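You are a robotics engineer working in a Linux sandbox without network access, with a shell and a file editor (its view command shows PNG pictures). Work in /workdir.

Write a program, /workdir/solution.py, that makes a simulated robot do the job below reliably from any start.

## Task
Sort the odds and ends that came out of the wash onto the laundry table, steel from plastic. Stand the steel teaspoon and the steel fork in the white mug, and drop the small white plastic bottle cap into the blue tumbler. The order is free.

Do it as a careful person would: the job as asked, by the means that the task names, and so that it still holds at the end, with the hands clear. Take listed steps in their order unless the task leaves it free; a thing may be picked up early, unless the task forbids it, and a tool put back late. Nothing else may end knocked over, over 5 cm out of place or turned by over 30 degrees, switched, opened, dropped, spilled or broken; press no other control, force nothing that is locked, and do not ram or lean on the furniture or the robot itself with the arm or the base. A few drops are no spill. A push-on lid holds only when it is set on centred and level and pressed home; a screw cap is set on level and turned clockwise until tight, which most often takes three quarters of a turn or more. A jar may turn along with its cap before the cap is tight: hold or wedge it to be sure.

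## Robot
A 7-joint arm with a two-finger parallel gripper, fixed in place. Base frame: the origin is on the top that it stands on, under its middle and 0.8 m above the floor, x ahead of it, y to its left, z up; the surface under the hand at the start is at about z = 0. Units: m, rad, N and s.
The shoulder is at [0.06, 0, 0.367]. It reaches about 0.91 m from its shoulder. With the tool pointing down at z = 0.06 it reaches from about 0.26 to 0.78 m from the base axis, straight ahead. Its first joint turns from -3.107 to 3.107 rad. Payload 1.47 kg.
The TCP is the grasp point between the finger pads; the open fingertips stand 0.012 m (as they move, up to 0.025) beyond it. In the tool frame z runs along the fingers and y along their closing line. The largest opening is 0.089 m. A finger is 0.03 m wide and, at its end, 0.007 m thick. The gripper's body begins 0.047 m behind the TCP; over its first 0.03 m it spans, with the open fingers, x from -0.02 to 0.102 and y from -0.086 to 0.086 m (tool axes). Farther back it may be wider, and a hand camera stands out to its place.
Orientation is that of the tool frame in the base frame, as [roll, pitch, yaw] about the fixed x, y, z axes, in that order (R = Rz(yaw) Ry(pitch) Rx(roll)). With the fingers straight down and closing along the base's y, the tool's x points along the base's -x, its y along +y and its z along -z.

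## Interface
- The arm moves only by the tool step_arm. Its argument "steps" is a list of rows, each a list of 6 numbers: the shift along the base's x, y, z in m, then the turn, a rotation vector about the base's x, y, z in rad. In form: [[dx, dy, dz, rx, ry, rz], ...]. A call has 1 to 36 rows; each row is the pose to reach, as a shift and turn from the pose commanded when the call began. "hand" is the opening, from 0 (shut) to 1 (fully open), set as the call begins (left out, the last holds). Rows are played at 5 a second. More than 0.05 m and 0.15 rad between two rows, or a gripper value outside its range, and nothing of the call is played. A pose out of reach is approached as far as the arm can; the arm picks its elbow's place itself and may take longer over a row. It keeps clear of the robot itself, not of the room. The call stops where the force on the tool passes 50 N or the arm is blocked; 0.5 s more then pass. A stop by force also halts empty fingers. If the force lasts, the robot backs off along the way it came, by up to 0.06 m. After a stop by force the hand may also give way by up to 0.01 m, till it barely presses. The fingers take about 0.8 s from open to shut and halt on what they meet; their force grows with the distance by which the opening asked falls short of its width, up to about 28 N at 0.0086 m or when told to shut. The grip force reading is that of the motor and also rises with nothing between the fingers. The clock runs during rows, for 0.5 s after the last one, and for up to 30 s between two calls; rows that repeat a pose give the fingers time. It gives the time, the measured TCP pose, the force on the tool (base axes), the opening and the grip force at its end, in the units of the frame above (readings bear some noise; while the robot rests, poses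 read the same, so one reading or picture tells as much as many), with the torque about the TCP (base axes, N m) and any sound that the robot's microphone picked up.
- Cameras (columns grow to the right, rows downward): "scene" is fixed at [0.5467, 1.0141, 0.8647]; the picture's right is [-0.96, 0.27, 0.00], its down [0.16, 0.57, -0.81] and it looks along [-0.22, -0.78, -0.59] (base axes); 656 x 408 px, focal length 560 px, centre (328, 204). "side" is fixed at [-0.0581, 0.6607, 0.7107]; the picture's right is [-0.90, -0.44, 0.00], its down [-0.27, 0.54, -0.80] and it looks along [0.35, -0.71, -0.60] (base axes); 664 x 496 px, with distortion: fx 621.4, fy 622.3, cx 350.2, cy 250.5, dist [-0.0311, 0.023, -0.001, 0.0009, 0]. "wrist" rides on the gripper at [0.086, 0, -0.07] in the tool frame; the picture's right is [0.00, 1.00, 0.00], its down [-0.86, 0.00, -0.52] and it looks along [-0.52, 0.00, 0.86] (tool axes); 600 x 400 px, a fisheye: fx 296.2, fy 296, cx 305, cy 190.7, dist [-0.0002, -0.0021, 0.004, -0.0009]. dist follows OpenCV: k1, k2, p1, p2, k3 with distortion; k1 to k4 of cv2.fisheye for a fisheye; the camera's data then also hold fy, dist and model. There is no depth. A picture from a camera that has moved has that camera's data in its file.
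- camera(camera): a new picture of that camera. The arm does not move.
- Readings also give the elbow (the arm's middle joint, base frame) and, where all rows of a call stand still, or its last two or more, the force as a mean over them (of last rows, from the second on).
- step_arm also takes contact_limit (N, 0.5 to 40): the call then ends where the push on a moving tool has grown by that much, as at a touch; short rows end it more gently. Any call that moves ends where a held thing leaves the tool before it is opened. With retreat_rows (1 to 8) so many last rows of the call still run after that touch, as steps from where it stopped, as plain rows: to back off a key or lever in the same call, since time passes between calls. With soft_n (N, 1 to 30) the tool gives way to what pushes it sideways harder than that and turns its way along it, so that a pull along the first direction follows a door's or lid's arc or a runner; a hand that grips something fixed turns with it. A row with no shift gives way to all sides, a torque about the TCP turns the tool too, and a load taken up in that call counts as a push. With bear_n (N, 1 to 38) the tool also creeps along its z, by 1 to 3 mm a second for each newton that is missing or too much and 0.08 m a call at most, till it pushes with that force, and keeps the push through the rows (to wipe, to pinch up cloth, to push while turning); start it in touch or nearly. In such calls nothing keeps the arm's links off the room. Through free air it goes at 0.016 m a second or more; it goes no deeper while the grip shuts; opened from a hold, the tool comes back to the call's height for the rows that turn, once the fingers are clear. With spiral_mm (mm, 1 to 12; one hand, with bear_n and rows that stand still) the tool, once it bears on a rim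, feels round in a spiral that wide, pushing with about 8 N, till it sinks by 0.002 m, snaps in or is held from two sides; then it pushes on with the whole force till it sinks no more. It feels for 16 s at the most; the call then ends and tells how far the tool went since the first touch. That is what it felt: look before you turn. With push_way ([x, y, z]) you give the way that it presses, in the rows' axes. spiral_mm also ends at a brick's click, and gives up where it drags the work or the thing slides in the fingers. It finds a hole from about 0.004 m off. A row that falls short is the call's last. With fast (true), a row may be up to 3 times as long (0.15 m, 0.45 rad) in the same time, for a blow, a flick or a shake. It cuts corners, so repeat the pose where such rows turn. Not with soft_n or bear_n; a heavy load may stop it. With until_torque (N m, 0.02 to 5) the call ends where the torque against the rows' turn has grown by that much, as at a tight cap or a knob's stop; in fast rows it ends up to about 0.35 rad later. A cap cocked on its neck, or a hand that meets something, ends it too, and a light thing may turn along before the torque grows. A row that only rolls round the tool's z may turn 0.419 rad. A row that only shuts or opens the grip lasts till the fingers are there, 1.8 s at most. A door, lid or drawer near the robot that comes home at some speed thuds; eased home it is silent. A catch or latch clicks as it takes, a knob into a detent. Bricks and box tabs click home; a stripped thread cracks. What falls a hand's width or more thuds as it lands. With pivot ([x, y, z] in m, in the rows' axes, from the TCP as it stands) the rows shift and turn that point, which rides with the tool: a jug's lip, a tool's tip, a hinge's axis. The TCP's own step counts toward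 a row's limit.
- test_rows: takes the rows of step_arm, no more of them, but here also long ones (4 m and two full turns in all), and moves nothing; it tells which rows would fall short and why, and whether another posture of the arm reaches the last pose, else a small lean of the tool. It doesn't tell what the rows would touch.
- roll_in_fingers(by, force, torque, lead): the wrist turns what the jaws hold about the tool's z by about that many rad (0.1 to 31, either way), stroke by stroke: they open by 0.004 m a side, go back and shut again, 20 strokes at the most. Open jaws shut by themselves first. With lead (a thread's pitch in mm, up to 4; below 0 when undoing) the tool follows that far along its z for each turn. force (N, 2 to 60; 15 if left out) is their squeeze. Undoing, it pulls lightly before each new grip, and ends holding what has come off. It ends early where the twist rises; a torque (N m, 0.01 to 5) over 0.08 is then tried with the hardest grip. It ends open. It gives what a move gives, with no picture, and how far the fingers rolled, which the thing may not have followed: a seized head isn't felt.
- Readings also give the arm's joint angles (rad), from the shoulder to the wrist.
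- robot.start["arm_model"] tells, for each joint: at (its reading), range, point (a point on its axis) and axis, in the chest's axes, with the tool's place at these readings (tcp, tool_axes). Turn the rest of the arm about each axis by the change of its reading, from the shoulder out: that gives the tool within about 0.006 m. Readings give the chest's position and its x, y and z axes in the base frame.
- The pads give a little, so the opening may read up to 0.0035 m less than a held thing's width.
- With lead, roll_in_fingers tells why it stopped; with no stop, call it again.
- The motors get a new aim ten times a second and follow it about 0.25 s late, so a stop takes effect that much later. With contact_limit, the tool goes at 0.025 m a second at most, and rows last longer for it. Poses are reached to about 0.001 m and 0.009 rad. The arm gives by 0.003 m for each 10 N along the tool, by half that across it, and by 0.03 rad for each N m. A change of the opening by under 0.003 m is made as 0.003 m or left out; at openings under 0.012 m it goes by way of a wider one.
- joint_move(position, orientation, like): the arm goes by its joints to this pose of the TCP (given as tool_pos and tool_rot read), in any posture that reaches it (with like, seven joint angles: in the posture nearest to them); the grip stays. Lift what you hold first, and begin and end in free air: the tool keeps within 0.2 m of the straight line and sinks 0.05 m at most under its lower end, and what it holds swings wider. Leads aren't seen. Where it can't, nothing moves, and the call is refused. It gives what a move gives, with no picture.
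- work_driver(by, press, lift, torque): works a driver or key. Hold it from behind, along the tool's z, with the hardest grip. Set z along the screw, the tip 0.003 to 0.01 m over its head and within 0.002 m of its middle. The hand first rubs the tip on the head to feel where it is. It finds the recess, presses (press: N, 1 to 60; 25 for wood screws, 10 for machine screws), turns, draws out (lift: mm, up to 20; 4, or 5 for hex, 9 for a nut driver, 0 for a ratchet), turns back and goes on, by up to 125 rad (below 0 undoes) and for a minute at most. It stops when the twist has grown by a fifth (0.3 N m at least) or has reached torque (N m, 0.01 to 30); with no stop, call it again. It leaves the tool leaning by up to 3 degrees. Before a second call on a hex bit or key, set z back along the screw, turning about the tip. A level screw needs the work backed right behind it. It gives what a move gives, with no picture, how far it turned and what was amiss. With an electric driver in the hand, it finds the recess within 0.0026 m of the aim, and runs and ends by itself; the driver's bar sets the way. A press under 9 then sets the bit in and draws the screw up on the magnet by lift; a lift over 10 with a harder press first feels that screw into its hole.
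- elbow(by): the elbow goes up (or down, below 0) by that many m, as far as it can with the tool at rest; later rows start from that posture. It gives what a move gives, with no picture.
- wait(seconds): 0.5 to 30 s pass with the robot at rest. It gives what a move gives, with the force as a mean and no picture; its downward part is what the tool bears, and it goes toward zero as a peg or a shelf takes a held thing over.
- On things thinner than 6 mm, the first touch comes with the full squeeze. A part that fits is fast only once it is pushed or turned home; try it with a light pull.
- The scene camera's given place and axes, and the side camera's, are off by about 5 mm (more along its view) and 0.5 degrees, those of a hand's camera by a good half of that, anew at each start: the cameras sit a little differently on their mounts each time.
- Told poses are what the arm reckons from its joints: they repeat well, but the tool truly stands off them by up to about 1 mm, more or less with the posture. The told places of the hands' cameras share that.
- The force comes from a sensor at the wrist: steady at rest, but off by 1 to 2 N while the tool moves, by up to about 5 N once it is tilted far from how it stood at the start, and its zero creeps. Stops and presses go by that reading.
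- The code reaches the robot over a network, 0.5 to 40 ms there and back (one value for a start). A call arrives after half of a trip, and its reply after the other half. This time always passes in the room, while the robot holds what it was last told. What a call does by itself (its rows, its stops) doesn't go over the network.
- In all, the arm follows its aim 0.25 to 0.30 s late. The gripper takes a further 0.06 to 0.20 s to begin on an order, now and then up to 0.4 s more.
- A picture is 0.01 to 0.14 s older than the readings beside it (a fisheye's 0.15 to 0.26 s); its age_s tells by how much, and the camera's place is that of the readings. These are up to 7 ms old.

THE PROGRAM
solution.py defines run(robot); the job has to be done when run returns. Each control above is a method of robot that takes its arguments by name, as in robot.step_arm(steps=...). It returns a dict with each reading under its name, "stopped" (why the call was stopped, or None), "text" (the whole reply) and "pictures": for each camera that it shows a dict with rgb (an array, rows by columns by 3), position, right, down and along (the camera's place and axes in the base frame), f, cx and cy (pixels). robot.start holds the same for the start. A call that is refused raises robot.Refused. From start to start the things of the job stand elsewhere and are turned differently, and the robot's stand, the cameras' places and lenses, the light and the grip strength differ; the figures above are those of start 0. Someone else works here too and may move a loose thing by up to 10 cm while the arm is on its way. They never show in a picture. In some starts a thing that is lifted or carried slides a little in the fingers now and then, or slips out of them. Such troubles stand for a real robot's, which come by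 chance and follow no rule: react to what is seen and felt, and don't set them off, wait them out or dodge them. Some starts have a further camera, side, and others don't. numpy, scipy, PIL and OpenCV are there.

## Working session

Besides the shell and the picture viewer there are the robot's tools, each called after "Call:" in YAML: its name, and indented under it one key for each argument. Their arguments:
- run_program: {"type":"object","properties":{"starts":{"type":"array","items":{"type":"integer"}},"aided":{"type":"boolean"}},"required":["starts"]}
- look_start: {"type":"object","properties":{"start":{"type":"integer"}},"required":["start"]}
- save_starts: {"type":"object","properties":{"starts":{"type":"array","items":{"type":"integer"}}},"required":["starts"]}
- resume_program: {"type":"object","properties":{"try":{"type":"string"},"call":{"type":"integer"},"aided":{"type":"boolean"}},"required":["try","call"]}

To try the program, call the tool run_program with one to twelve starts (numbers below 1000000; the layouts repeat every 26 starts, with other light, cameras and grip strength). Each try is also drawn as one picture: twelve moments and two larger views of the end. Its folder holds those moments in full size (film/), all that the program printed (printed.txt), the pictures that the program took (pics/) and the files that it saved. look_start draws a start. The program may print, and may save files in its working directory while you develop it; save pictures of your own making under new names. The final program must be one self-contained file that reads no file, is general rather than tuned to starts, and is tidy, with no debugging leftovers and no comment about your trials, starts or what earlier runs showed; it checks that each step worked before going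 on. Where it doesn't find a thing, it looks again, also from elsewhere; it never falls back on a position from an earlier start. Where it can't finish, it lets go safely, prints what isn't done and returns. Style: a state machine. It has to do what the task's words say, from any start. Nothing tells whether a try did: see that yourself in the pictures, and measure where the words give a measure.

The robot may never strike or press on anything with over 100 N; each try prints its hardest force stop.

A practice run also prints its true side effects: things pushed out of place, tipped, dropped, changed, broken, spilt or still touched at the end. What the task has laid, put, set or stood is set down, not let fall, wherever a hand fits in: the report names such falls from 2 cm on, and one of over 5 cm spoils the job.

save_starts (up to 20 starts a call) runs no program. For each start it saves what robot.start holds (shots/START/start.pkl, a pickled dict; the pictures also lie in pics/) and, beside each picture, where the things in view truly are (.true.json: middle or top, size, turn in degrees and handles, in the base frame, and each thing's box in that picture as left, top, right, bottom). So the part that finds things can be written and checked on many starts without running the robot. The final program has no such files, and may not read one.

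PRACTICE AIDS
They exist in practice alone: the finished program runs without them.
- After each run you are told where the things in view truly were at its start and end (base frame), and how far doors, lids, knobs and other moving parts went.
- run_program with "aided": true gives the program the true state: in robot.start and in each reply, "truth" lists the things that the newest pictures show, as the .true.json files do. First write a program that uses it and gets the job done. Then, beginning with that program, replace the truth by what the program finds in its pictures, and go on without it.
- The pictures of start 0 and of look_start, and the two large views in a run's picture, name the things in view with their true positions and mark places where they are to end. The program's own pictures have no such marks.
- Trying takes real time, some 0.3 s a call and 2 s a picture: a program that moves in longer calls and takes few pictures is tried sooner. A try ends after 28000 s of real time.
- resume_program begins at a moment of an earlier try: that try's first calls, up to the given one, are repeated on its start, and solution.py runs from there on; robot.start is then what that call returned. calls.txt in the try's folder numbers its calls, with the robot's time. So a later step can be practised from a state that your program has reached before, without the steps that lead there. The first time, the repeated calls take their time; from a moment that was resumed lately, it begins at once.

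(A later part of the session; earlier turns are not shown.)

```bash
cd /workdir; cat src/0_head.py src/a_arm.py src/b_room.py
```

```text
"""Stand the teaspoon and the fork in the white mug, and drop the bottle cap into the blue tumbler."""

from collections import Counter
from contextlib import suppress
from dataclasses import dataclass, replace
from enum import Enum, auto
from functools import lru_cache, partial
from itertools import islice, product

import cv2
import numpy as np
from scipy.ndimage import distance_transform_edt
from scipy.optimize import least_squares
from scipy.sparse.csgraph import dijkstra
from scipy.spatial.transform import Rotation

GOALS = {"cap": "tumbler", "teaspoon": "mug", "fork": "mug"}
VESSELS = ("tumbler", "mug")

PLATE = ((-0.14, -0.125, 0.072), (0.14, 0.218, 0.1))    # the plate that the arm stands on
STAND_MARGIN = 0.008
JOINT_MARGIN = 0.1
JOINT_WEIGHT = np.array([1.5, 1.5, 1.2, 1.2, 0.8, 0.8, 0.5])
TABLE_DEPTH = 0.55
TABLE_SPAN = (-0.3, 0.85)
GRID_CELL, GRID_REACH = 0.01, 90                        # the map of the table: cell size, cells to each side
TRAVEL_HEIGHT = 0.115                                   # hand and load stay above this between places
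WOOD_TINT = np.array([0.22, -0.48])                     # log colour ratios of the table top in white light
MOUNT_SPREAD = np.repeat([0.003, 0.005], 3)             # how far the hand's camera may sit off its told place and axes
TRAY_HEIGHT = 0.035
MUG_FLOOR = 0.006
PINCH_OPENING = 0.033
CAP_OPENING = 0.054
# ---------------------------------------------------------------- the arm

UP = np.array([0.0, 0.0, 1.0])


def unit(v):
    v = np.asarray(v, float)
    return v / np.linalg.norm(v, axis=-1, keepdims=True)


def heading(angle):
    """Level unit vector(s) at this angle from the base's x."""
    return np.stack([np.cos(angle), np.sin(angle), np.zeros_like(angle)], -1)


def turn(axis, angle):
    return Rotation.from_rotvec(np.asarray(axis, float) * angle).as_matrix()


def pose(position, axes):
    T = np.eye(4)
    T[:3, :3], T[:3, 3] = axes, position
    return T


def shifted(T, by):
    return pose(T[:3, 3] + by, T[:3, :3])


def apply(T, points):
    return points @ np.swapaxes(T[..., :3, :3], -1, -2) + (T[:3, 3] if T.ndim == 2 else T[..., None, :3, 3])


def tool_axes(z, y):
    return np.column_stack([np.cross(y, z), y, z])


# Balls that cover the links, as (link, x, y, z, radius) with all joints at zero; x, y, z from the shoulder.
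LINK_BALLS = np.array([
    (1, 0, 0.075, 0, 0.055), (1, 0, 0.075, 0.05, 0.055), (1, 0, 0.06, 0.105, 0.055),
    (1, 0, 0, 0.11, 0.055), (1, 0, 0, 0.17, 0.052),
    (2, 0.005, 0, 0.23, 0.052), (2, 0.052, 0.005, 0.293, 0.055),
    (3, 0.052, -0.065, 0.293, 0.052), (3, 0.02, -0.06, 0.345, 0.048), (3, -0.015, -0.04, 0.39, 0.048),
    (3, -0.025, 0, 0.42, 0.046), (3, -0.025, 0, 0.465, 0.044),
    (4, -0.025, -0.005, 0.51, 0.044), (4, -0.025, -0.04, 0.55, 0.042), (4, -0.025, -0.06, 0.595, 0.042),
    (4, -0.025, -0.06, 0.636, 0.044),
    (5, -0.025, 0.005, 0.636, 0.048), (5, -0.063, 0, 0.645, 0.048), (5, -0.101, 0, 0.64, 0.048),
    (5, -0.101, 0, 0.68, 0.044), (5, -0.101, 0, 0.72, 0.044)])

# Balls that cover the gripper's body, its camera and the block across from that, in the tool's frame.
BODY_BALLS = np.array(
    [(0, y, z, r) for y in (-0.018, 0.018) for z, r in ((-0.125, 0.038), (-0.098, 0.037))]
    + [(0, y, -0.074, 0.027) for y in (-0.032, 0, 0.032)]
    + [(-0.037, y, z, 0.022) for y in (-0.01, 0.01) for z in (-0.09, -0.115)]
    + [(0.088, y, -0.08, 0.021) for y in (-0.008, 0.008)] + [(0.055, 0, -0.105, 0.016)]
    + [(0, y, -0.15, 0.013) for y in (-0.04, 0.04)])

MAX_OPENING = 0.089


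def finger_reach(opening):
    """How far the fingertips stand beyond the TCP; they swing back as the jaws open."""
    return np.interp(opening, [0, 0.011, 0.022, 0.031, 0.044, 0.062, 0.075, 0.089],
                     [0.0244, 0.0251, 0.0254, 0.025, 0.0238, 0.0208, 0.0172, 0.012])


@lru_cache
def hand_balls(opening):
    """Balls that cover the whole gripper at this opening, in the tool's frame."""
    half, tip = opening / 2, finger_reach(opening)
    rows = []
    for side in (-1, 1):
        rows += [(x, side * (half + 0.0035), tip - 0.0035, 0.0035) for x in (-0.0115, 0, 0.0115)]
        rows += [(x, side * (half + 0.005), tip - back, 0.005) for x in (-0.01, 0.01) for back in (0.013, 0.023)]
        rows += [(x, side * (half + 0.007), tip - back, 0.008) for x in (-0.008, 0.008) for back in (0.035, 0.048)]
        rows += [(0, side * (half + 0.012), tip - 0.06, 0.016), (0, side * (half + 0.026), tip - 0.08, 0.017)]
    return np.vstack([rows, BODY_BALLS])


def lowest(T, opening, load=None):
    """The height of the lowest point of the hand and of its load, at one tool pose or many."""
    balls = hand_balls(opening) if load is None else np.vstack([hand_balls(opening), load])
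    return (apply(T, balls[:, :3])[..., 2] - balls[:, 3]).min(-1)


class Arm:
    """Forward and inverse kinematics for many postures at once."""

    def __init__(self, start):
        model, chest = start["arm_model"], np.array(start["chest position"])
        points, axes = np.array(model["point"]) + chest, unit(model["axis"])
        tool = pose(np.array(model["tcp"]) + chest,
                    Rotation.from_matrix(np.array(model["tool_axes"]).T).as_matrix())
        for i, angle in enumerate(model["at"]):
            R = turn(axes[i], -angle)
            back = pose(points[i] - R @ points[i], R)
            points[i + 1:], axes[i + 1:], tool = apply(back, points[i + 1:]), axes[i + 1:] @ R.T, back @ tool
        self.points, self.axes, self.tool, self.shoulder = points, axes, tool, points[0]
        self.low, self.high = (np.array(model["range"]) + [JOINT_MARGIN, -JOINT_MARGIN]).T
        self.cross = np.array([np.cross(np.eye(3), a) for a in axes])

    def frames(self, q):
        """The motion of each link from the zero posture: (postures, 7, 4, 4)."""
        q = np.atleast_2d(q)[..., None, None]
        R = np.eye(3) + np.sin(q) * self.cross + (1 - np.cos(q)) * (self.cross @ self.cross)
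        F = np.zeros((len(q), 7, 4, 4))
        F[..., :3, :3], F[..., 3, 3] = R, 1
        F[..., :3, 3] = self.points - np.einsum("nkij,kj->nki", R, self.points)
        for i in range(1, 7):
            F[:, i] = F[:, i - 1] @ F[:, i]
        return F

    def tool_pose(self, q):
        return self.frames(q)[:, 6] @ self.tool

    def link_balls(self, F):
        links = F[:, LINK_BALLS[:, 0].astype(int)]
        return np.einsum("nkij,kj->nki", links[..., :3, :3], LINK_BALLS[:, 1:4] + self.shoulder) + links[..., :3, 3]

    def solve(self, goals, q, steps=40):
        """Joint angles for the tool poses goals, by least change from q. Returns them and which ones fit."""
        q = np.clip(np.array(q, float), self.low, self.high)
        for step in range(steps + 1):
            F = self.frames(q)
            T = F[:, 6] @ self.tool
            spin = Rotation.from_matrix(goals[:, :3, :3] @ np.swapaxes(T[:, :3, :3], 1, 2)).as_rotvec()
            error = np.hstack([goals[:, :3, 3] - T[:, :3, 3], 0.2 * spin])
            size = np.linalg.norm(error, axis=1)
            if step == steps or size.max() < 1e-5:
                return q, size < 3e-4
            axes = np.einsum("nkij,kj->nki", F[..., :3, :3], self.axes)
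            points = np.einsum("nkij,kj->nki", F[..., :3, :3], self.points) + F[..., :3, 3]
            J = np.concatenate([np.cross(axes, T[:, None, :3, 3] - points), 0.2 * axes], 2)
            damping = (1e-6 + 0.05 * size ** 2)[:, None, None] * np.eye(6)
            change = (J @ np.linalg.solve(np.swapaxes(J, 1, 2) @ J + damping, error[..., None]))[..., 0]
            change *= np.minimum(1, 0.4 / (np.abs(change).max(1, keepdims=True) + 1e-9))
            q = np.clip(q + change, self.low, self.high)
# ---------------------------------------------------------------- the room, and ways through it

def box_gap(P, low, high):
    """Signed distance of points from an axis-parallel box."""
    d = np.maximum(np.asarray(low) - P, P - np.asarray(high))
    return np.linalg.norm(np.maximum(d, 0), axis=-1) + np.minimum(d.max(-1), 0)


def post_gap(P, xy, radius, top, bore=None):
    """Signed distance of points from an upright cylinder on the table, or with a bore from a tube."""
    r = np.hypot(P[..., 0] - xy[0], P[..., 1] - xy[1])
    out, over = r - radius if bore is None else np.maximum(r - radius, bore - r), P[..., 2] - top
    return np.hypot(np.maximum(out, 0), np.maximum(over, 0)) + np.minimum(np.maximum(out, over), 0)


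def rod_gap(P, a, b, radius):
    along = np.clip((P - a) @ (b - a) / ((b - a) @ (b - a)), 0, 1)
    return np.linalg.norm(P - a - along[..., None] * (b - a), axis=-1) - radius


def stand_gap(P):
    """Distance from the robot's own stand: plate, foot, column and camera pole."""
    return np.minimum.reduce([
        box_gap(P, *PLATE), post_gap(P, (0, 0), 0.1, 0.1), post_gap(P, (0.06, 0), 0.064, 0.115),
        post_gap(P, (0.06, 0), 0.052, 0.42), post_gap(P, (-0.1, 0.17), 0.035, 0.9),
        np.linalg.norm(P - (-0.06, 0.17, 0.74), axis=-1) - 0.1])


class Room:
    """What is known of the table and of the things on it. Table axes: u along the wall, v toward it."""

    def __init__(self, wall_angle, wall_distance):
        self.set_wall(wall_angle, wall_distance)
        self.tray = None
        self.things = {}
        self.standing = {}        # the utensils in the mug
        self.wood = np.zeros((2 * GRID_REACH,) * 2, bool)     # where bare table has been seen, over the base's x and y

    def set_wall(self, angle, distance):
        self.angle, self.wall = angle, distance
        self.axes = np.array([heading(angle + np.pi / 2), heading(angle), UP])

    def to_base(self, u, v, z=0.0):
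        return np.stack(np.broadcast_arrays(u, v, z), -1) @ self.axes

    def on_table(self, P, margin=0.0):
        """Whether points lie over the open table top, by this margin."""
        Q = P @ self.axes.T
        ok = ((Q[..., 1] < self.wall - margin) & (Q[..., 1] > self.wall - TABLE_DEPTH + margin)
              & (Q[..., 0] > TABLE_SPAN[0]) & (Q[..., 0] < TABLE_SPAN[1]))
        if self.tray is not None:
            ok &= box_gap(Q * (1, 1, 0), *self.tray) > margin
        return ok

    def wood_gap(self, P):
        """How far points lie, seen from above, inside the open wooden part of the table."""
        cells = (P[..., :2] / GRID_CELL + GRID_REACH).round().astype(int).clip(0, 2 * GRID_REACH - 1)
        return self.wood_depth[cells[..., 0], cells[..., 1]]

    def add_wood(self, shows_wood):
        """Widens the known wooden part by the table points for which shows_wood holds."""
        P = (np.stack(np.mgrid[:2 * GRID_REACH, :2 * GRID_REACH, :1], -1)[:, :, 0] - (GRID_REACH, GRID_REACH, 0)) * GRID_CELL
        self.wood |= shows_wood(P)
        for thing in self.things.values():
            self.wood |= thing.gap(P) < 0.01
        wood = cv2.morphologyEx(self.wood.astype(np.uint8), cv2.MORPH_CLOSE, np.ones((5, 5))) > 0
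        wood &= self.on_table(P) & (box_gap(P + PLATE[0][2] * UP, *PLATE) > 0)
        self.wood_depth = (distance_transform_edt(wood) - distance_transform_edt(~wood)) * GRID_CELL

    def landing_gap(self, P, skip=()):
        """How far points lie, seen from above, from places where a falling thing would do harm or be lost."""
        vessels = [self.things[name] for name in VESSELS if name in self.things and name not in skip]
        return np.minimum.reduce([self.wood_gap(P)] + [vessel.gap(P * (1, 1, 0)) for vessel in vessels])

    def furniture_gap(self, P):
        Q = P @ self.axes.T
        gaps = [self.wall - Q[..., 1], box_gap(Q, (-2, self.wall - 0.025, 0.325), (2, 2, 0.36)),
                box_gap(Q, (TABLE_SPAN[1], -0.3, -1), (2, 2, 0.2))]
        return np.minimum.reduce(gaps if self.tray is None else gaps + [box_gap(Q, *self.tray)])

    def things_gap(self, P, skip=()):
        """Distance from the loose things. One that is to be entered is named in skip with "in " before it."""
        gap = np.full(P.shape[:-1], 1.0)
        for name, thing in self.things.items():
            if name not in skip:
                gap = np.minimum(gap, thing.gap(P, hollow="in " + name in skip))
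        for utensil in self.standing.values():
            gap = np.minimum(gap, utensil.handle_gap(P) - (0 if "in mug" in skip else 0.015))
        return gap

    def gap(self, P, skip=()):
        return np.minimum.reduce([self.furniture_gap(P), stand_gap(P), self.things_gap(P, skip)])


class Planner:
    """Finds postures and joint paths that keep clear of the room and of the robot itself."""

    def __init__(self, arm, room):
        self.arm, self.room, self.random = arm, room, np.random.default_rng(0)
        self.whim = 0.0           # how much chance has a say, so that a new try differs from a failed one

    def hand_gap(self, T, opening, load=None, skip=(), berth=0.0):
        """Room to spare round the hand at the tool poses T. load: the balls of what it holds, given this berth."""
        balls = hand_balls(opening)
        P, radius, body = apply(T, balls[:, :3]), balls[:, 3], balls[:, 3] > 0.01
        gap = np.minimum.reduce([
            self.room.furniture_gap(P) - np.where(body, 0.010, 0.004), stand_gap(P) - STAND_MARGIN,
            self.room.things_gap(P, skip) - np.where(body, 0.008, 0.003), P[..., 2] - np.where(body, 0.006, -0.03)])
        gap = (gap - radius).min(-1)
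        if load is not None:
            gap = np.minimum(gap, (self.room.gap(apply(T, load[:, :3]), skip) - load[:, 3] - berth).min(-1))
        return gap

    def link_gap(self, F, opening):
        """Room to spare round the arm's links, and between them and the hand."""
        P, radius, link = self.arm.link_balls(F), LINK_BALLS[:, 4], LINK_BALLS[:, 0]
        room = np.minimum.reduce([self.room.furniture_gap(P), self.room.things_gap(P), P[..., 2]])
        room -= np.where(link >= 5, 0.015, 0.035)
        room[:, link >= 2] = np.minimum(room[:, link >= 2], stand_gap(P[:, link >= 2]) - STAND_MARGIN)
        hand = hand_balls(opening)
        hand = hand[hand[:, 3] > 0.0075]
        far = np.concatenate([P[:, link >= 4], apply(F[:, 6] @ self.arm.tool, hand[:, :3])], 1)
        far_radius = np.r_[radius[link >= 4], hand[:, 3]]
        near = link <= 2
        between = np.linalg.norm(far[:, :, None] - P[:, None, near], axis=-1) - far_radius[:, None] - radius[near]
        wrist = (link == 3) | (link == 4)
        folded = (np.linalg.norm(far[:, -len(hand):, None] - P[:, None, wrist], axis=-1)
                  - hand[:, 3, None] - radius[wrist])
        return np.minimum.reduce([(room - radius).min(1), between.min((1, 2)) - 0.005, folded.min((1, 2)) - 0.005])

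    def travel_gaps(self, q, opening, load, landing):
        """Each kind of room to spare that a posture on the way must have: (postures, kinds)."""
        F = self.arm.frames(q)
        T = F[:, 6] @ self.arm.tool
        gaps = [self.link_gap(F, opening), self.hand_gap(T, opening, load, berth=0.012),
                lowest(T, opening, load) - TRAVEL_HEIGHT,
                (self.arm.link_balls(F)[..., 2] - LINK_BALLS[:, 4]).min(1) - TRAVEL_HEIGHT]
        if load is not None:
            middle = apply(T, load[:, :3]).mean(1)
            gaps += [0.32 - middle[:, 2], middle @ self.room.axes[1] - self.room.wall + TABLE_DEPTH - 0.05]
            if landing:
                gaps += [0.3 * (0.23 - middle[:, 2]), 0.3 * (landing(middle) - 0.06)]
        return np.stack(gaps, 1)

    def seeds(self, goals):
        """A random posture with the elbow up, turned toward each goal."""
        n, wrist = len(goals), goals[:, :3, 3] - 0.25 * goals[:, :3, 2] - self.arm.shoulder
        spread = self.random.uniform(-1, 1, (n, 7))
        q = np.array([0, 0.2, 0, 2.3, 0, 0.7, 0]) + spread * (0.7, 0.6, 0.9, 0.5, 2.8, 1.0, 0)
        q[:, 4] *= self.random.choice([0.3, 1.0], n)
        q[:, 0] += np.arctan2(wrist[:, 1], wrist[:, 0]) - 0.7 * q[:, 2]
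        R = np.swapaxes(self.arm.tool_pose(q)[:, :3, :3], 1, 2) @ goals[:, :3, :3]
        q[:, 6] = np.arctan2(R[:, 1, 0] - R[:, 0, 1], R[:, 0, 0] + R[:, 1, 1])
        return q

    def options(self, lines, costs, near, opening, load=None, skip=(), tries=16, batch=60):
        """Ways to run one of these lines, each a row of tool poses from free air to the work; cheap ones first.

        Yields the index of the line, the postures along it and its cost."""
        if not len(lines):
            return
        lines = np.asarray(lines)
        spare = self.hand_gap(lines, opening, load, skip).min(1)
        costs = np.asarray(costs, float) + 60 * np.maximum(0, 0.012 - spare) + self.whim * self.random.random(len(lines))
        clear = [i for i in np.argsort(costs) if spare[i] > 0]
        for first in range(0, min(len(clear), 8 * batch), batch):
            index = np.repeat(clear[first:first + batch], tries)
            seeds = self.seeds(lines[index, -1])
            seeds[::tries] = near
            path, ok, spare = self.follow(lines[index], seeds, opening)
            index, path, spare = index[ok], path[ok], spare[ok]
            slack = np.minimum(path - self.arm.low, self.arm.high - path).min((1, 2), initial=1)
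            cost = (costs[index] + 25 * np.maximum(0, 0.03 - spare) + 2 * np.maximum(0, 0.25 - slack)
                    + (0.12 if load is None else 0.25) * np.linalg.norm(path[:, 0] - near, axis=1)
                    + 0.4 * np.abs(path[:, 0] - path[:, -1]).max(1) + 0.15 * np.abs(path[:, -1, 2]) + 0.08 * np.abs(path[:, -1, 4]))
            order = np.argsort(cost)
            for i in order[np.sort(np.unique(index[order], return_index=True)[1])]:
                yield index[i], path[i], cost[i]

    def follow(self, lines, seeds, opening):
        """The postures along each line, solved from its end backward; which lines work; their links' spare room."""
        path = np.repeat(seeds[:, None], lines.shape[1] + 1, 1)
        ok, spare = np.ones(len(lines), bool), np.ones(len(lines))
        for step in reversed(range(lines.shape[1])):
            if ok.any():
                last = step == lines.shape[1] - 1
                q, fits = self.arm.solve(lines[ok, step], path[ok, step + 1], 40 if last else 8)
                path[ok, step] = q
                spare[ok] = np.minimum(spare[ok], self.link_gap(self.arm.frames(q), opening))
                ok[ok] = fits & (spare[ok] > 0) & (last | (np.abs(q - path[ok, step + 1]).max(1) < 0.45))
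        return path[:, :-1], ok, spare

    def route(self, a, b, opening, load=None, landing=None, rounds=60):
        """Postures that lead from a to b, over the loose things, or None. Two trees grow toward each other.

        With landing, a measure like Room.landing_gap, the load keeps low and over the open table."""
        ends = np.array([a, b])
        tight = self.travel_gaps(ends, opening, load, landing)

        def advance(start, goal):
            """The share of each straight joint path that is free."""
            count = (np.abs(goal - start).max(1) / 0.04).astype(int) + 1
            which = np.repeat(np.arange(len(count)), count)
            share = np.concatenate([np.arange(1, n + 1) / n for n in count])
            q = start[which] + share[:, None] * (goal - start)[which]
            # An end that lies in a tight place may be left, with more room step by step.
            need = (tight + 0.03 * np.linalg.norm(q[:, None] - ends, axis=-1, keepdims=True)).min(1)
            blocked = (self.travel_gaps(q, opening, load, landing) < np.minimum(0, need) - 0.002).any(1)
            free = np.ones(len(count))
            np.minimum.at(free, which[blocked], share[blocked] - 1 / count[which[blocked]])
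            return free

        def nearest(tree, q):
            return np.linalg.norm((q[:, None] - [branch[-1] for branch in tree]) * JOINT_WEIGHT, axis=-1).argmin(1)

        def shorten(path):
            """The cheapest chain of free straight pieces through points of the path."""
            q = np.vstack([np.linspace(p, n, 3, endpoint=False) for p, n in zip(path, path[1:])] + [path[-1]])
            i, j = np.triu_indices(len(q), 1)
            length = np.zeros((len(q), len(q)))
            length[i, j] = ((np.linalg.norm((q[i] - q[j]) * JOINT_WEIGHT, axis=1) + 0.3)
                            * ((j == i + 1) | (advance(q[i], q[j]) == 1)))
            before, chain = dijkstra(length, indices=0, return_predecessors=True)[1], [len(q) - 1]
            while before[chain[0]] > 0:
                chain.insert(0, before[chain[0]])
            return q[chain]

        if advance(ends[:1], ends[1:])[0] == 1:
            return ends[1:]
        trees = [[[a]], [[b]]]
        for attempt in range(rounds):
            own, other = trees[attempt % 2], trees[1 - attempt % 2]
            aim = a + self.random.uniform(0, 1, (16, 1)) * (b - a)
            aim += self.random.normal(0, 0.3 + 0.02 * attempt, (16, 7))
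            roots = [own[i] for i in nearest(own, aim)]
            start = np.array([root[-1] for root in roots])
            aim = np.clip(start + unit(aim - start) * 0.8, self.arm.low, self.arm.high)
            new = [root + [p + 0.8 * share * (n - p)]
                   for root, p, n, share in zip(roots, start, aim, advance(start, aim)) if share > 0.15]
            if not new:
                continue
            own += new
            tips = np.array([branch[-1] for branch in new])
            partners = [other[i] for i in nearest(other, tips)]
            shares = advance(tips, np.array([branch[-1] for branch in partners]))
            paths = [np.array(mine + theirs[::-1]) for mine, theirs, share in zip(new, partners, shares) if share == 1]
            if paths:
                path = min(paths, key=lambda p: np.linalg.norm(np.diff(p, axis=0) * JOINT_WEIGHT, axis=1).sum())
                return shorten(path[::-1] if attempt % 2 else path)
        return None
```

```bash
cd /workdir; cat src/c_things.py src/dd_eyes.py src/f_body.py
```

```text
# ---------------------------------------------------------------- the things

@dataclass(frozen=True)
class Round:
    """A mug, tumbler or cap. at: its middle over the table; lying: None, or the way from its foot to its mouth."""
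    colour: str
    foot: float
    rim: float
    height: float
    at: tuple = (0.0, 0.0)
    lying: float = None
    ears: tuple = ()          # the ways in which a handle may stand out
    score: float = 0.0
    error: float = 0.0        # how far off its place may be
    sightings: tuple = ()

    def axis_ends(self, at, lying):
        at = np.concatenate([at, np.zeros_like(at[..., :1])], -1)
        if lying is None:
            return at, at + self.height * UP
        half = heading(lying) * self.height / 2
        return at - half + self.foot * UP, at + half + self.rim * UP

    def rings(self, at, lying, count=24):
        """Points round the foot and the rim, for many places at once."""
        foot, mouth = self.axis_ends(at, lying)
        first = heading(np.zeros(len(at)) if lying is None else lying + np.pi / 2)
        second = np.cross(unit(mouth - foot), first)
        angle = np.linspace(0, 2 * np.pi, count, endpoint=False)[:, None]
        ring = first[:, None] * np.cos(angle) + second[:, None] * np.sin(angle)
        return np.concatenate([foot[:, None] + self.foot * ring, mouth[:, None] + self.rim * ring], 1)

    def points(self):
        return self.rings(np.array([self.at]), None if self.lying is None else np.array([self.lying]))[0]

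    @property
    def middle(self):
        return self.points().mean(0)

    @property
    def grip_spot(self):
        return np.r_[self.at, 0]

    @property
    def landmark(self):
        """The point of it that a view pins down best."""
        return np.r_[self.at, 0.8 * self.height if self.lying is None else self.rim]

    def moved(self, grip_spot, angle):
        return replace(self, at=tuple(grip_spot[:2]))

    def gap(self, P, hollow=False):
        if self.lying is not None:
            return rod_gap(P, *self.axis_ends(np.array(self.at), self.lying), self.rim)
        gap = post_gap(P, self.at, self.rim, self.height, self.rim - 0.004 if hollow else None)
        if len(self.ears):
            ears = self.at + 0.057 * heading(np.array(self.ears))[:, :2]
            gap = np.minimum(gap, post_gap(P[..., None, :], ears.T, 0.014, self.height - 0.008).min(-1))
        return gap


@dataclass(frozen=True)
class Utensil:
    """A flat fork or spoon. at: its middle; yaw: the way from its handle to its head."""
    length: float
    handle: tuple             # its length, its width at the end and at the neck
    tines: bool
    at: tuple = (0.0, 0.0)
    yaw: float = 0.0
    score: float = 0.0
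    error: float = 0.0
    sightings: tuple = ()

    def width(self, from_end):
        return np.interp(from_end, [0, self.handle[0]], self.handle[1:])

    def covers(self, along, across):
        """Whether the points, given from its middle, lie on it."""
        s, across = along + self.length / 2, np.abs(across)
        head = (s - self.handle[0]) / (self.length - self.handle[0])
        if self.tines:
            on_head = (head >= 0) & (head <= 1) & (across < 0.012) & ((head < 0.39) | ((across - 0.002) % 0.007 < 0.003))
        else:
            on_head = np.hypot(2 * head - 1, across / 0.0125) < 1
        return on_head | ((s > 0) & (head < 0.05) & (across < self.width(s) / 2))

    def spot(self, from_end):
        """The point on its middle line this far from the handle's end."""
        return np.r_[self.at, 0.002] + np.multiply.outer(np.asarray(from_end) - self.length / 2, heading(self.yaw))

    @property
    def grip_spot(self):
        return self.spot(0.01)

    def turned(self, angle, from_end):
        """The same utensil, turned about this spot."""
        at = self.spot(from_end) + (self.length / 2 - from_end) * heading(self.yaw + angle)
        return replace(self, at=tuple(at[:2]), yaw=self.yaw + angle)

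    def moved(self, grip_spot, angle):
        return replace(self, at=tuple((self.middle + grip_spot - self.grip_spot)[:2])).turned(angle, 0.01)

    def points(self):
        side = heading(self.yaw + np.pi / 2) * 0.012
        line = self.spot(np.linspace(0, self.length, 6))
        return np.vstack([line - side, line + side])

    @property
    def middle(self):
        return self.spot(self.length / 2)

    landmark = middle

    def gap(self, P, hollow=False):
        sunk = -0.006 * UP
        return np.minimum(rod_gap(P, self.spot(0.005) + sunk, self.spot(self.handle[0]) + sunk, 0.009),
                          rod_gap(P, self.spot(self.handle[0] + 0.008) + sunk, self.spot(self.length - 0.008) + sunk, 0.014))


@dataclass(frozen=True)
class Standing:
    """A utensil that stands in the mug, from the tip of its head to the end of its handle."""
    foot: np.ndarray
    top: np.ndarray

    def at_height(self, z):
        return self.foot + (self.top - self.foot) * (z - self.foot[2]) / (self.top - self.foot)[2]

    def points(self):
        return (np.array([self.foot, self.top])[:, None] + 0.01 * heading(np.arange(4) * np.pi / 2)).reshape(-1, 3)

    def handle_gap(self, P):
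        """Distance from the part that stands out of the mug."""
        return rod_gap(P, self.at_height(0.08), self.top, 0.007)

    def gap(self, P):
        return np.minimum(rod_gap(P, self.foot, self.top, 0.005), rod_gap(P, self.foot, self.at_height(0.035), 0.009))


def has_moved(old, new):
    return np.linalg.norm(new.points() - old.points(), axis=1).mean() > old.error + new.error + 0.003


def merged(old, new):
    """What is known of a thing after a new look at it."""
    if old is None or has_moved(old, new):
        return new
    best = replace(new if new.error < 1.3 * old.error else old, sightings=old.sightings + new.sightings)
    if isinstance(best, Round):
        return replace(best, ears=tuple(way for way in new.ears if way in old.ears) or new.ears)
    return best


SHAPES = {
    "tumbler": Round("blue", 0.028, 0.0375, 0.105),
    "mug": Round("white", 0.039, 0.041, 0.085),
    "cap": Round("white", 0.017, 0.017, 0.016),
    "fork": Utensil(0.185, (0.1285, 0.017, 0.006), True),
    "teaspoon": Utensil(0.13, (0.09, 0.012, 0.0045), False),
}
# ---------------------------------------------------------------- keeping track

@dataclass(frozen=True, eq=False)
class Sighting:
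    """A line of sight of the hand's camera, in its own axes, to a point of known height."""
    position: np.ndarray
    axes: np.ndarray
    ray: np.ndarray
    height: float
    error: float


def meeting_point(sightings, offset):
    """Where the sightings agree if the camera sits off its mount by offset, and how far each misses that."""
    position, axes, ray, height, error = (np.array(x) for x in zip(*(vars(s).values() for s in sightings)))
    origin = position + offset[:3] @ axes
    way = np.einsum("ni,nij->nj", ray + np.cross(offset[3:], ray), axes)
    P = (origin + way * ((height - origin[:, 2]) / way[:, 2])[:, None])[:, :2]
    middle = np.average(P, 0, error ** -2)
    return middle, (P - middle) / error[:, None]


class Eyes:
    """Keeps what is known of the room up to date, and learns on the way how the hand's camera sits on its mount."""

    def __init__(self, room):
        self.room = room
        self.views = []           # the newest ones from the hand
        self.tracks = {}          # the sightings of one thing at one place, under the first of them
        self.offset = np.zeros(6)

    def prepare(self, view):
        if view.fisheye:
            view.remount(self.offset)
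        return view.balance(self.room)

    def observe(self, view, ignore=()):
        """Takes in a view. Gives the names of the things that it shows."""
        things, seen, others = self.room.things, set(), list(self.room.standing.values())
        for name in (name for name in SHAPES if name not in ignore):
            old, new = things.get(name), None
            if view.fisheye or not (old and old.sightings):
                new = self.find_again(view, name, others) if old else find(view, self.room, name, others)
            if new:
                seen.add(name)
                things[name] = merged(old, self.sighted(view, new) if view.fisheye else new)
            if name in things:
                others.append(new or old)
        if view.fisheye:
            self.views = self.views[-11:] + [view]
            self.calibrate()
        self.room.add_wood(lambda P: sample(view.maps["wood"] * view.open, view.project(P)) > 0.9)
        return seen

    def find_again(self, view, name, others):
        """Looks for a thing where it was, then elsewhere. Forgets it if its place is plainly empty."""
        old = self.room.things[name]
        new = find(view, self.room, name, others, old.at, 0.015 + 2 * old.error)
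        if not new and view.error_at(old.middle) < 0.006 and view.share_seen(old, others) > 0.85:
            new = find(view, self.room, name, others)
            if not new and (isinstance(old, Utensil) or self.lacks_colour(view, old)):
                del self.room.things[name]
        return new

    @staticmethod
    def lacks_colour(view, thing):
        share, seen = view.share_of(thing.colour, (thing.points() + thing.middle) / 2)
        return seen > 0.8 and share < 0.3

    def still_there(self, view, name):
        """False if the view shows that this vessel has been moved; its place is then brought up to date."""
        old = self.room.things[name]
        new = find(view, self.room, name, list(self.room.standing.values()))
        if new and view.share_seen(new) > 0.7 and np.linalg.norm(new.middle - old.middle) > 0.012 + 2 * new.error:
            self.room.things[name] = new
            return False
        if not new and self.lacks_colour(view, old):
            del self.room.things[name]
            return False
        return True

    @staticmethod
    def sighted(view, thing):
        error = thing.error * (0.5 if isinstance(thing, Round) and thing.height > 0.05 else 0.25)
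        ray = (thing.landmark - view.position) @ view.axes.T
        return replace(thing, sightings=(Sighting(*view.told, ray, thing.landmark[2], error),))

    def calibrate(self):
        """Finds the offset at which all sightings agree best, and sets the room right by it."""
        room, tracked = self.room, {name: thing for name, thing in self.room.things.items() if thing.sightings}
        self.tracks.update({thing.sightings[0]: thing.sightings for thing in tracked.values()})

        def misses(offset):
            return np.concatenate([offset / MOUNT_SPREAD] + [meeting_point(track, offset)[1].ravel()
                                                             for track in self.tracks.values()])

        self.offset = least_squares(misses, self.offset, x_scale=MOUNT_SPREAD, loss="soft_l1").x
        for view in self.views:
            view.remount(self.offset)
        for name, thing in tracked.items():
            room.things[name] = replace(thing, at=tuple(meeting_point(thing.sightings[-6:], self.offset)[0]))
        angle, distance, votes = find_wall(self.views, (room.angle, room.wall))
        if votes > 60:
            room.set_wall(angle, distance)
        if room.tray is not None:
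            room.tray = fit_tray(self.views, room)
# ---------------------------------------------------------------- moving

class Setback(Exception):
    """A step that did not go as planned."""


class Refusal(Setback):
    """A call that the robot did not carry out."""


class Body:
    """The robot's controls, with its newest readings."""

    def __init__(self, robot):
        self.robot, self.reading, self.arm = robot, robot.start, Arm(robot.start)

    @property
    def q(self):
        return np.array(self.reading["joint angles"])

    @property
    def tool(self):
        return pose(self.reading["tool_pos"], Rotation.from_euler("xyz", self.reading["tool_rot"]).as_matrix())

    @property
    def width(self):
        return self.reading["grip_width"]

    @property
    def push(self):
        """The upward force on the tool."""
        return self.reading["contact_force"][2]

    def balls(self, load=None):
        """Balls that cover the arm, the hand and its load as they stand."""
        hand = hand_balls(self.width) if load is None else np.vstack([hand_balls(self.width), load])
        return np.vstack([np.c_[self.arm.link_balls(self.arm.frames(self.q))[0], LINK_BALLS[:, 4]],
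                          np.c_[apply(self.tool, hand[:, :3]), hand[:, 3]]])

    def call(self, control, **arguments):
        """Works a control. Gives why it stopped short, or None."""
        try:
            self.reading = {**self.reading, **getattr(self.robot, control)(**arguments)}
        except self.robot.Refused as refusal:
            raise Refusal(f"{control} was refused: {refusal}") from None
        return self.reading["stopped"]

    def picture(self, camera):
        self.call("wait", seconds=0.5)
        self.call("camera", camera=camera)
        return self.reading["pictures"][camera]

    def grip(self, opening):
        self.call("step_arm", steps=[[0.0] * 6], hand=min(1.0, opening / MAX_OPENING))

    def slide(self, goals, step=0.015, **options):
        """Straight through these tool poses, step metres a row. Gives why it stopped short, or None."""
        start = self.tool
        corners = [np.zeros(6)] + [np.r_[T[:3, 3] - start[:3, 3],
                                         Rotation.from_matrix(T[:3, :3] @ start[:3, :3].T).as_rotvec()] for T in goals]
        lengths = np.linalg.norm(np.diff(corners, axis=0) * (1, 1, 1, 0.3, 0.3, 0.3), axis=1)
        step = max(step, lengths.sum() / (36 - len(goals)))
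        rows = [np.linspace(a, b, int(length / step) + 2)[1:] for a, b, length in zip(corners, corners[1:], lengths)]
        return self.call("step_arm", steps=np.vstack(rows).tolist(), **options)

    def move(self, goals, **options):
        """Like slide, for a move that has to arrive."""
        stopped = self.slide(goals, **options)
        if stopped or np.linalg.norm(self.tool[:3, 3] - goals[-1][:3, 3]) > 0.004:
            raise Setback(f"the hand did not arrive: {stopped or 'out of reach'}")

    def bear_down(self, free_push):
        """Lowers the hand in small steps till it rests lightly on what is under it."""
        for _ in range(14):
            stopped = self.call("step_arm", steps=[[0, 0, -0.0008, 0, 0, 0]] * 4)
            if stopped or self.push - free_push > 2.5:
                return
        raise Setback("the fingers did not find the table")

    def swing(self, goal, longest=1.2):
        """By the joints straight to this posture, in pieces; a piece that is refused is tried in shorter ones."""
        for q in np.linspace(self.q, goal, int(np.abs(goal - self.q).max() / longest) + 2)[1:]:
            T = self.arm.tool_pose(q)[0]
            try:
                stopped = self.call("joint_move", position=T[:3, 3].tolist(), like=q.tolist(),
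                                    orientation=Rotation.from_matrix(T[:3, :3]).as_euler("xyz").tolist())
            except Refusal:
                stopped = self.swing(q, longest / 3) if longest > 0.2 else self.slide([T])
            if stopped or np.linalg.norm(self.tool[:3, 3] - T[:3, 3]) > 0.01:
                raise Setback(f"the arm did not arrive: {stopped or 'out of reach'}")
```

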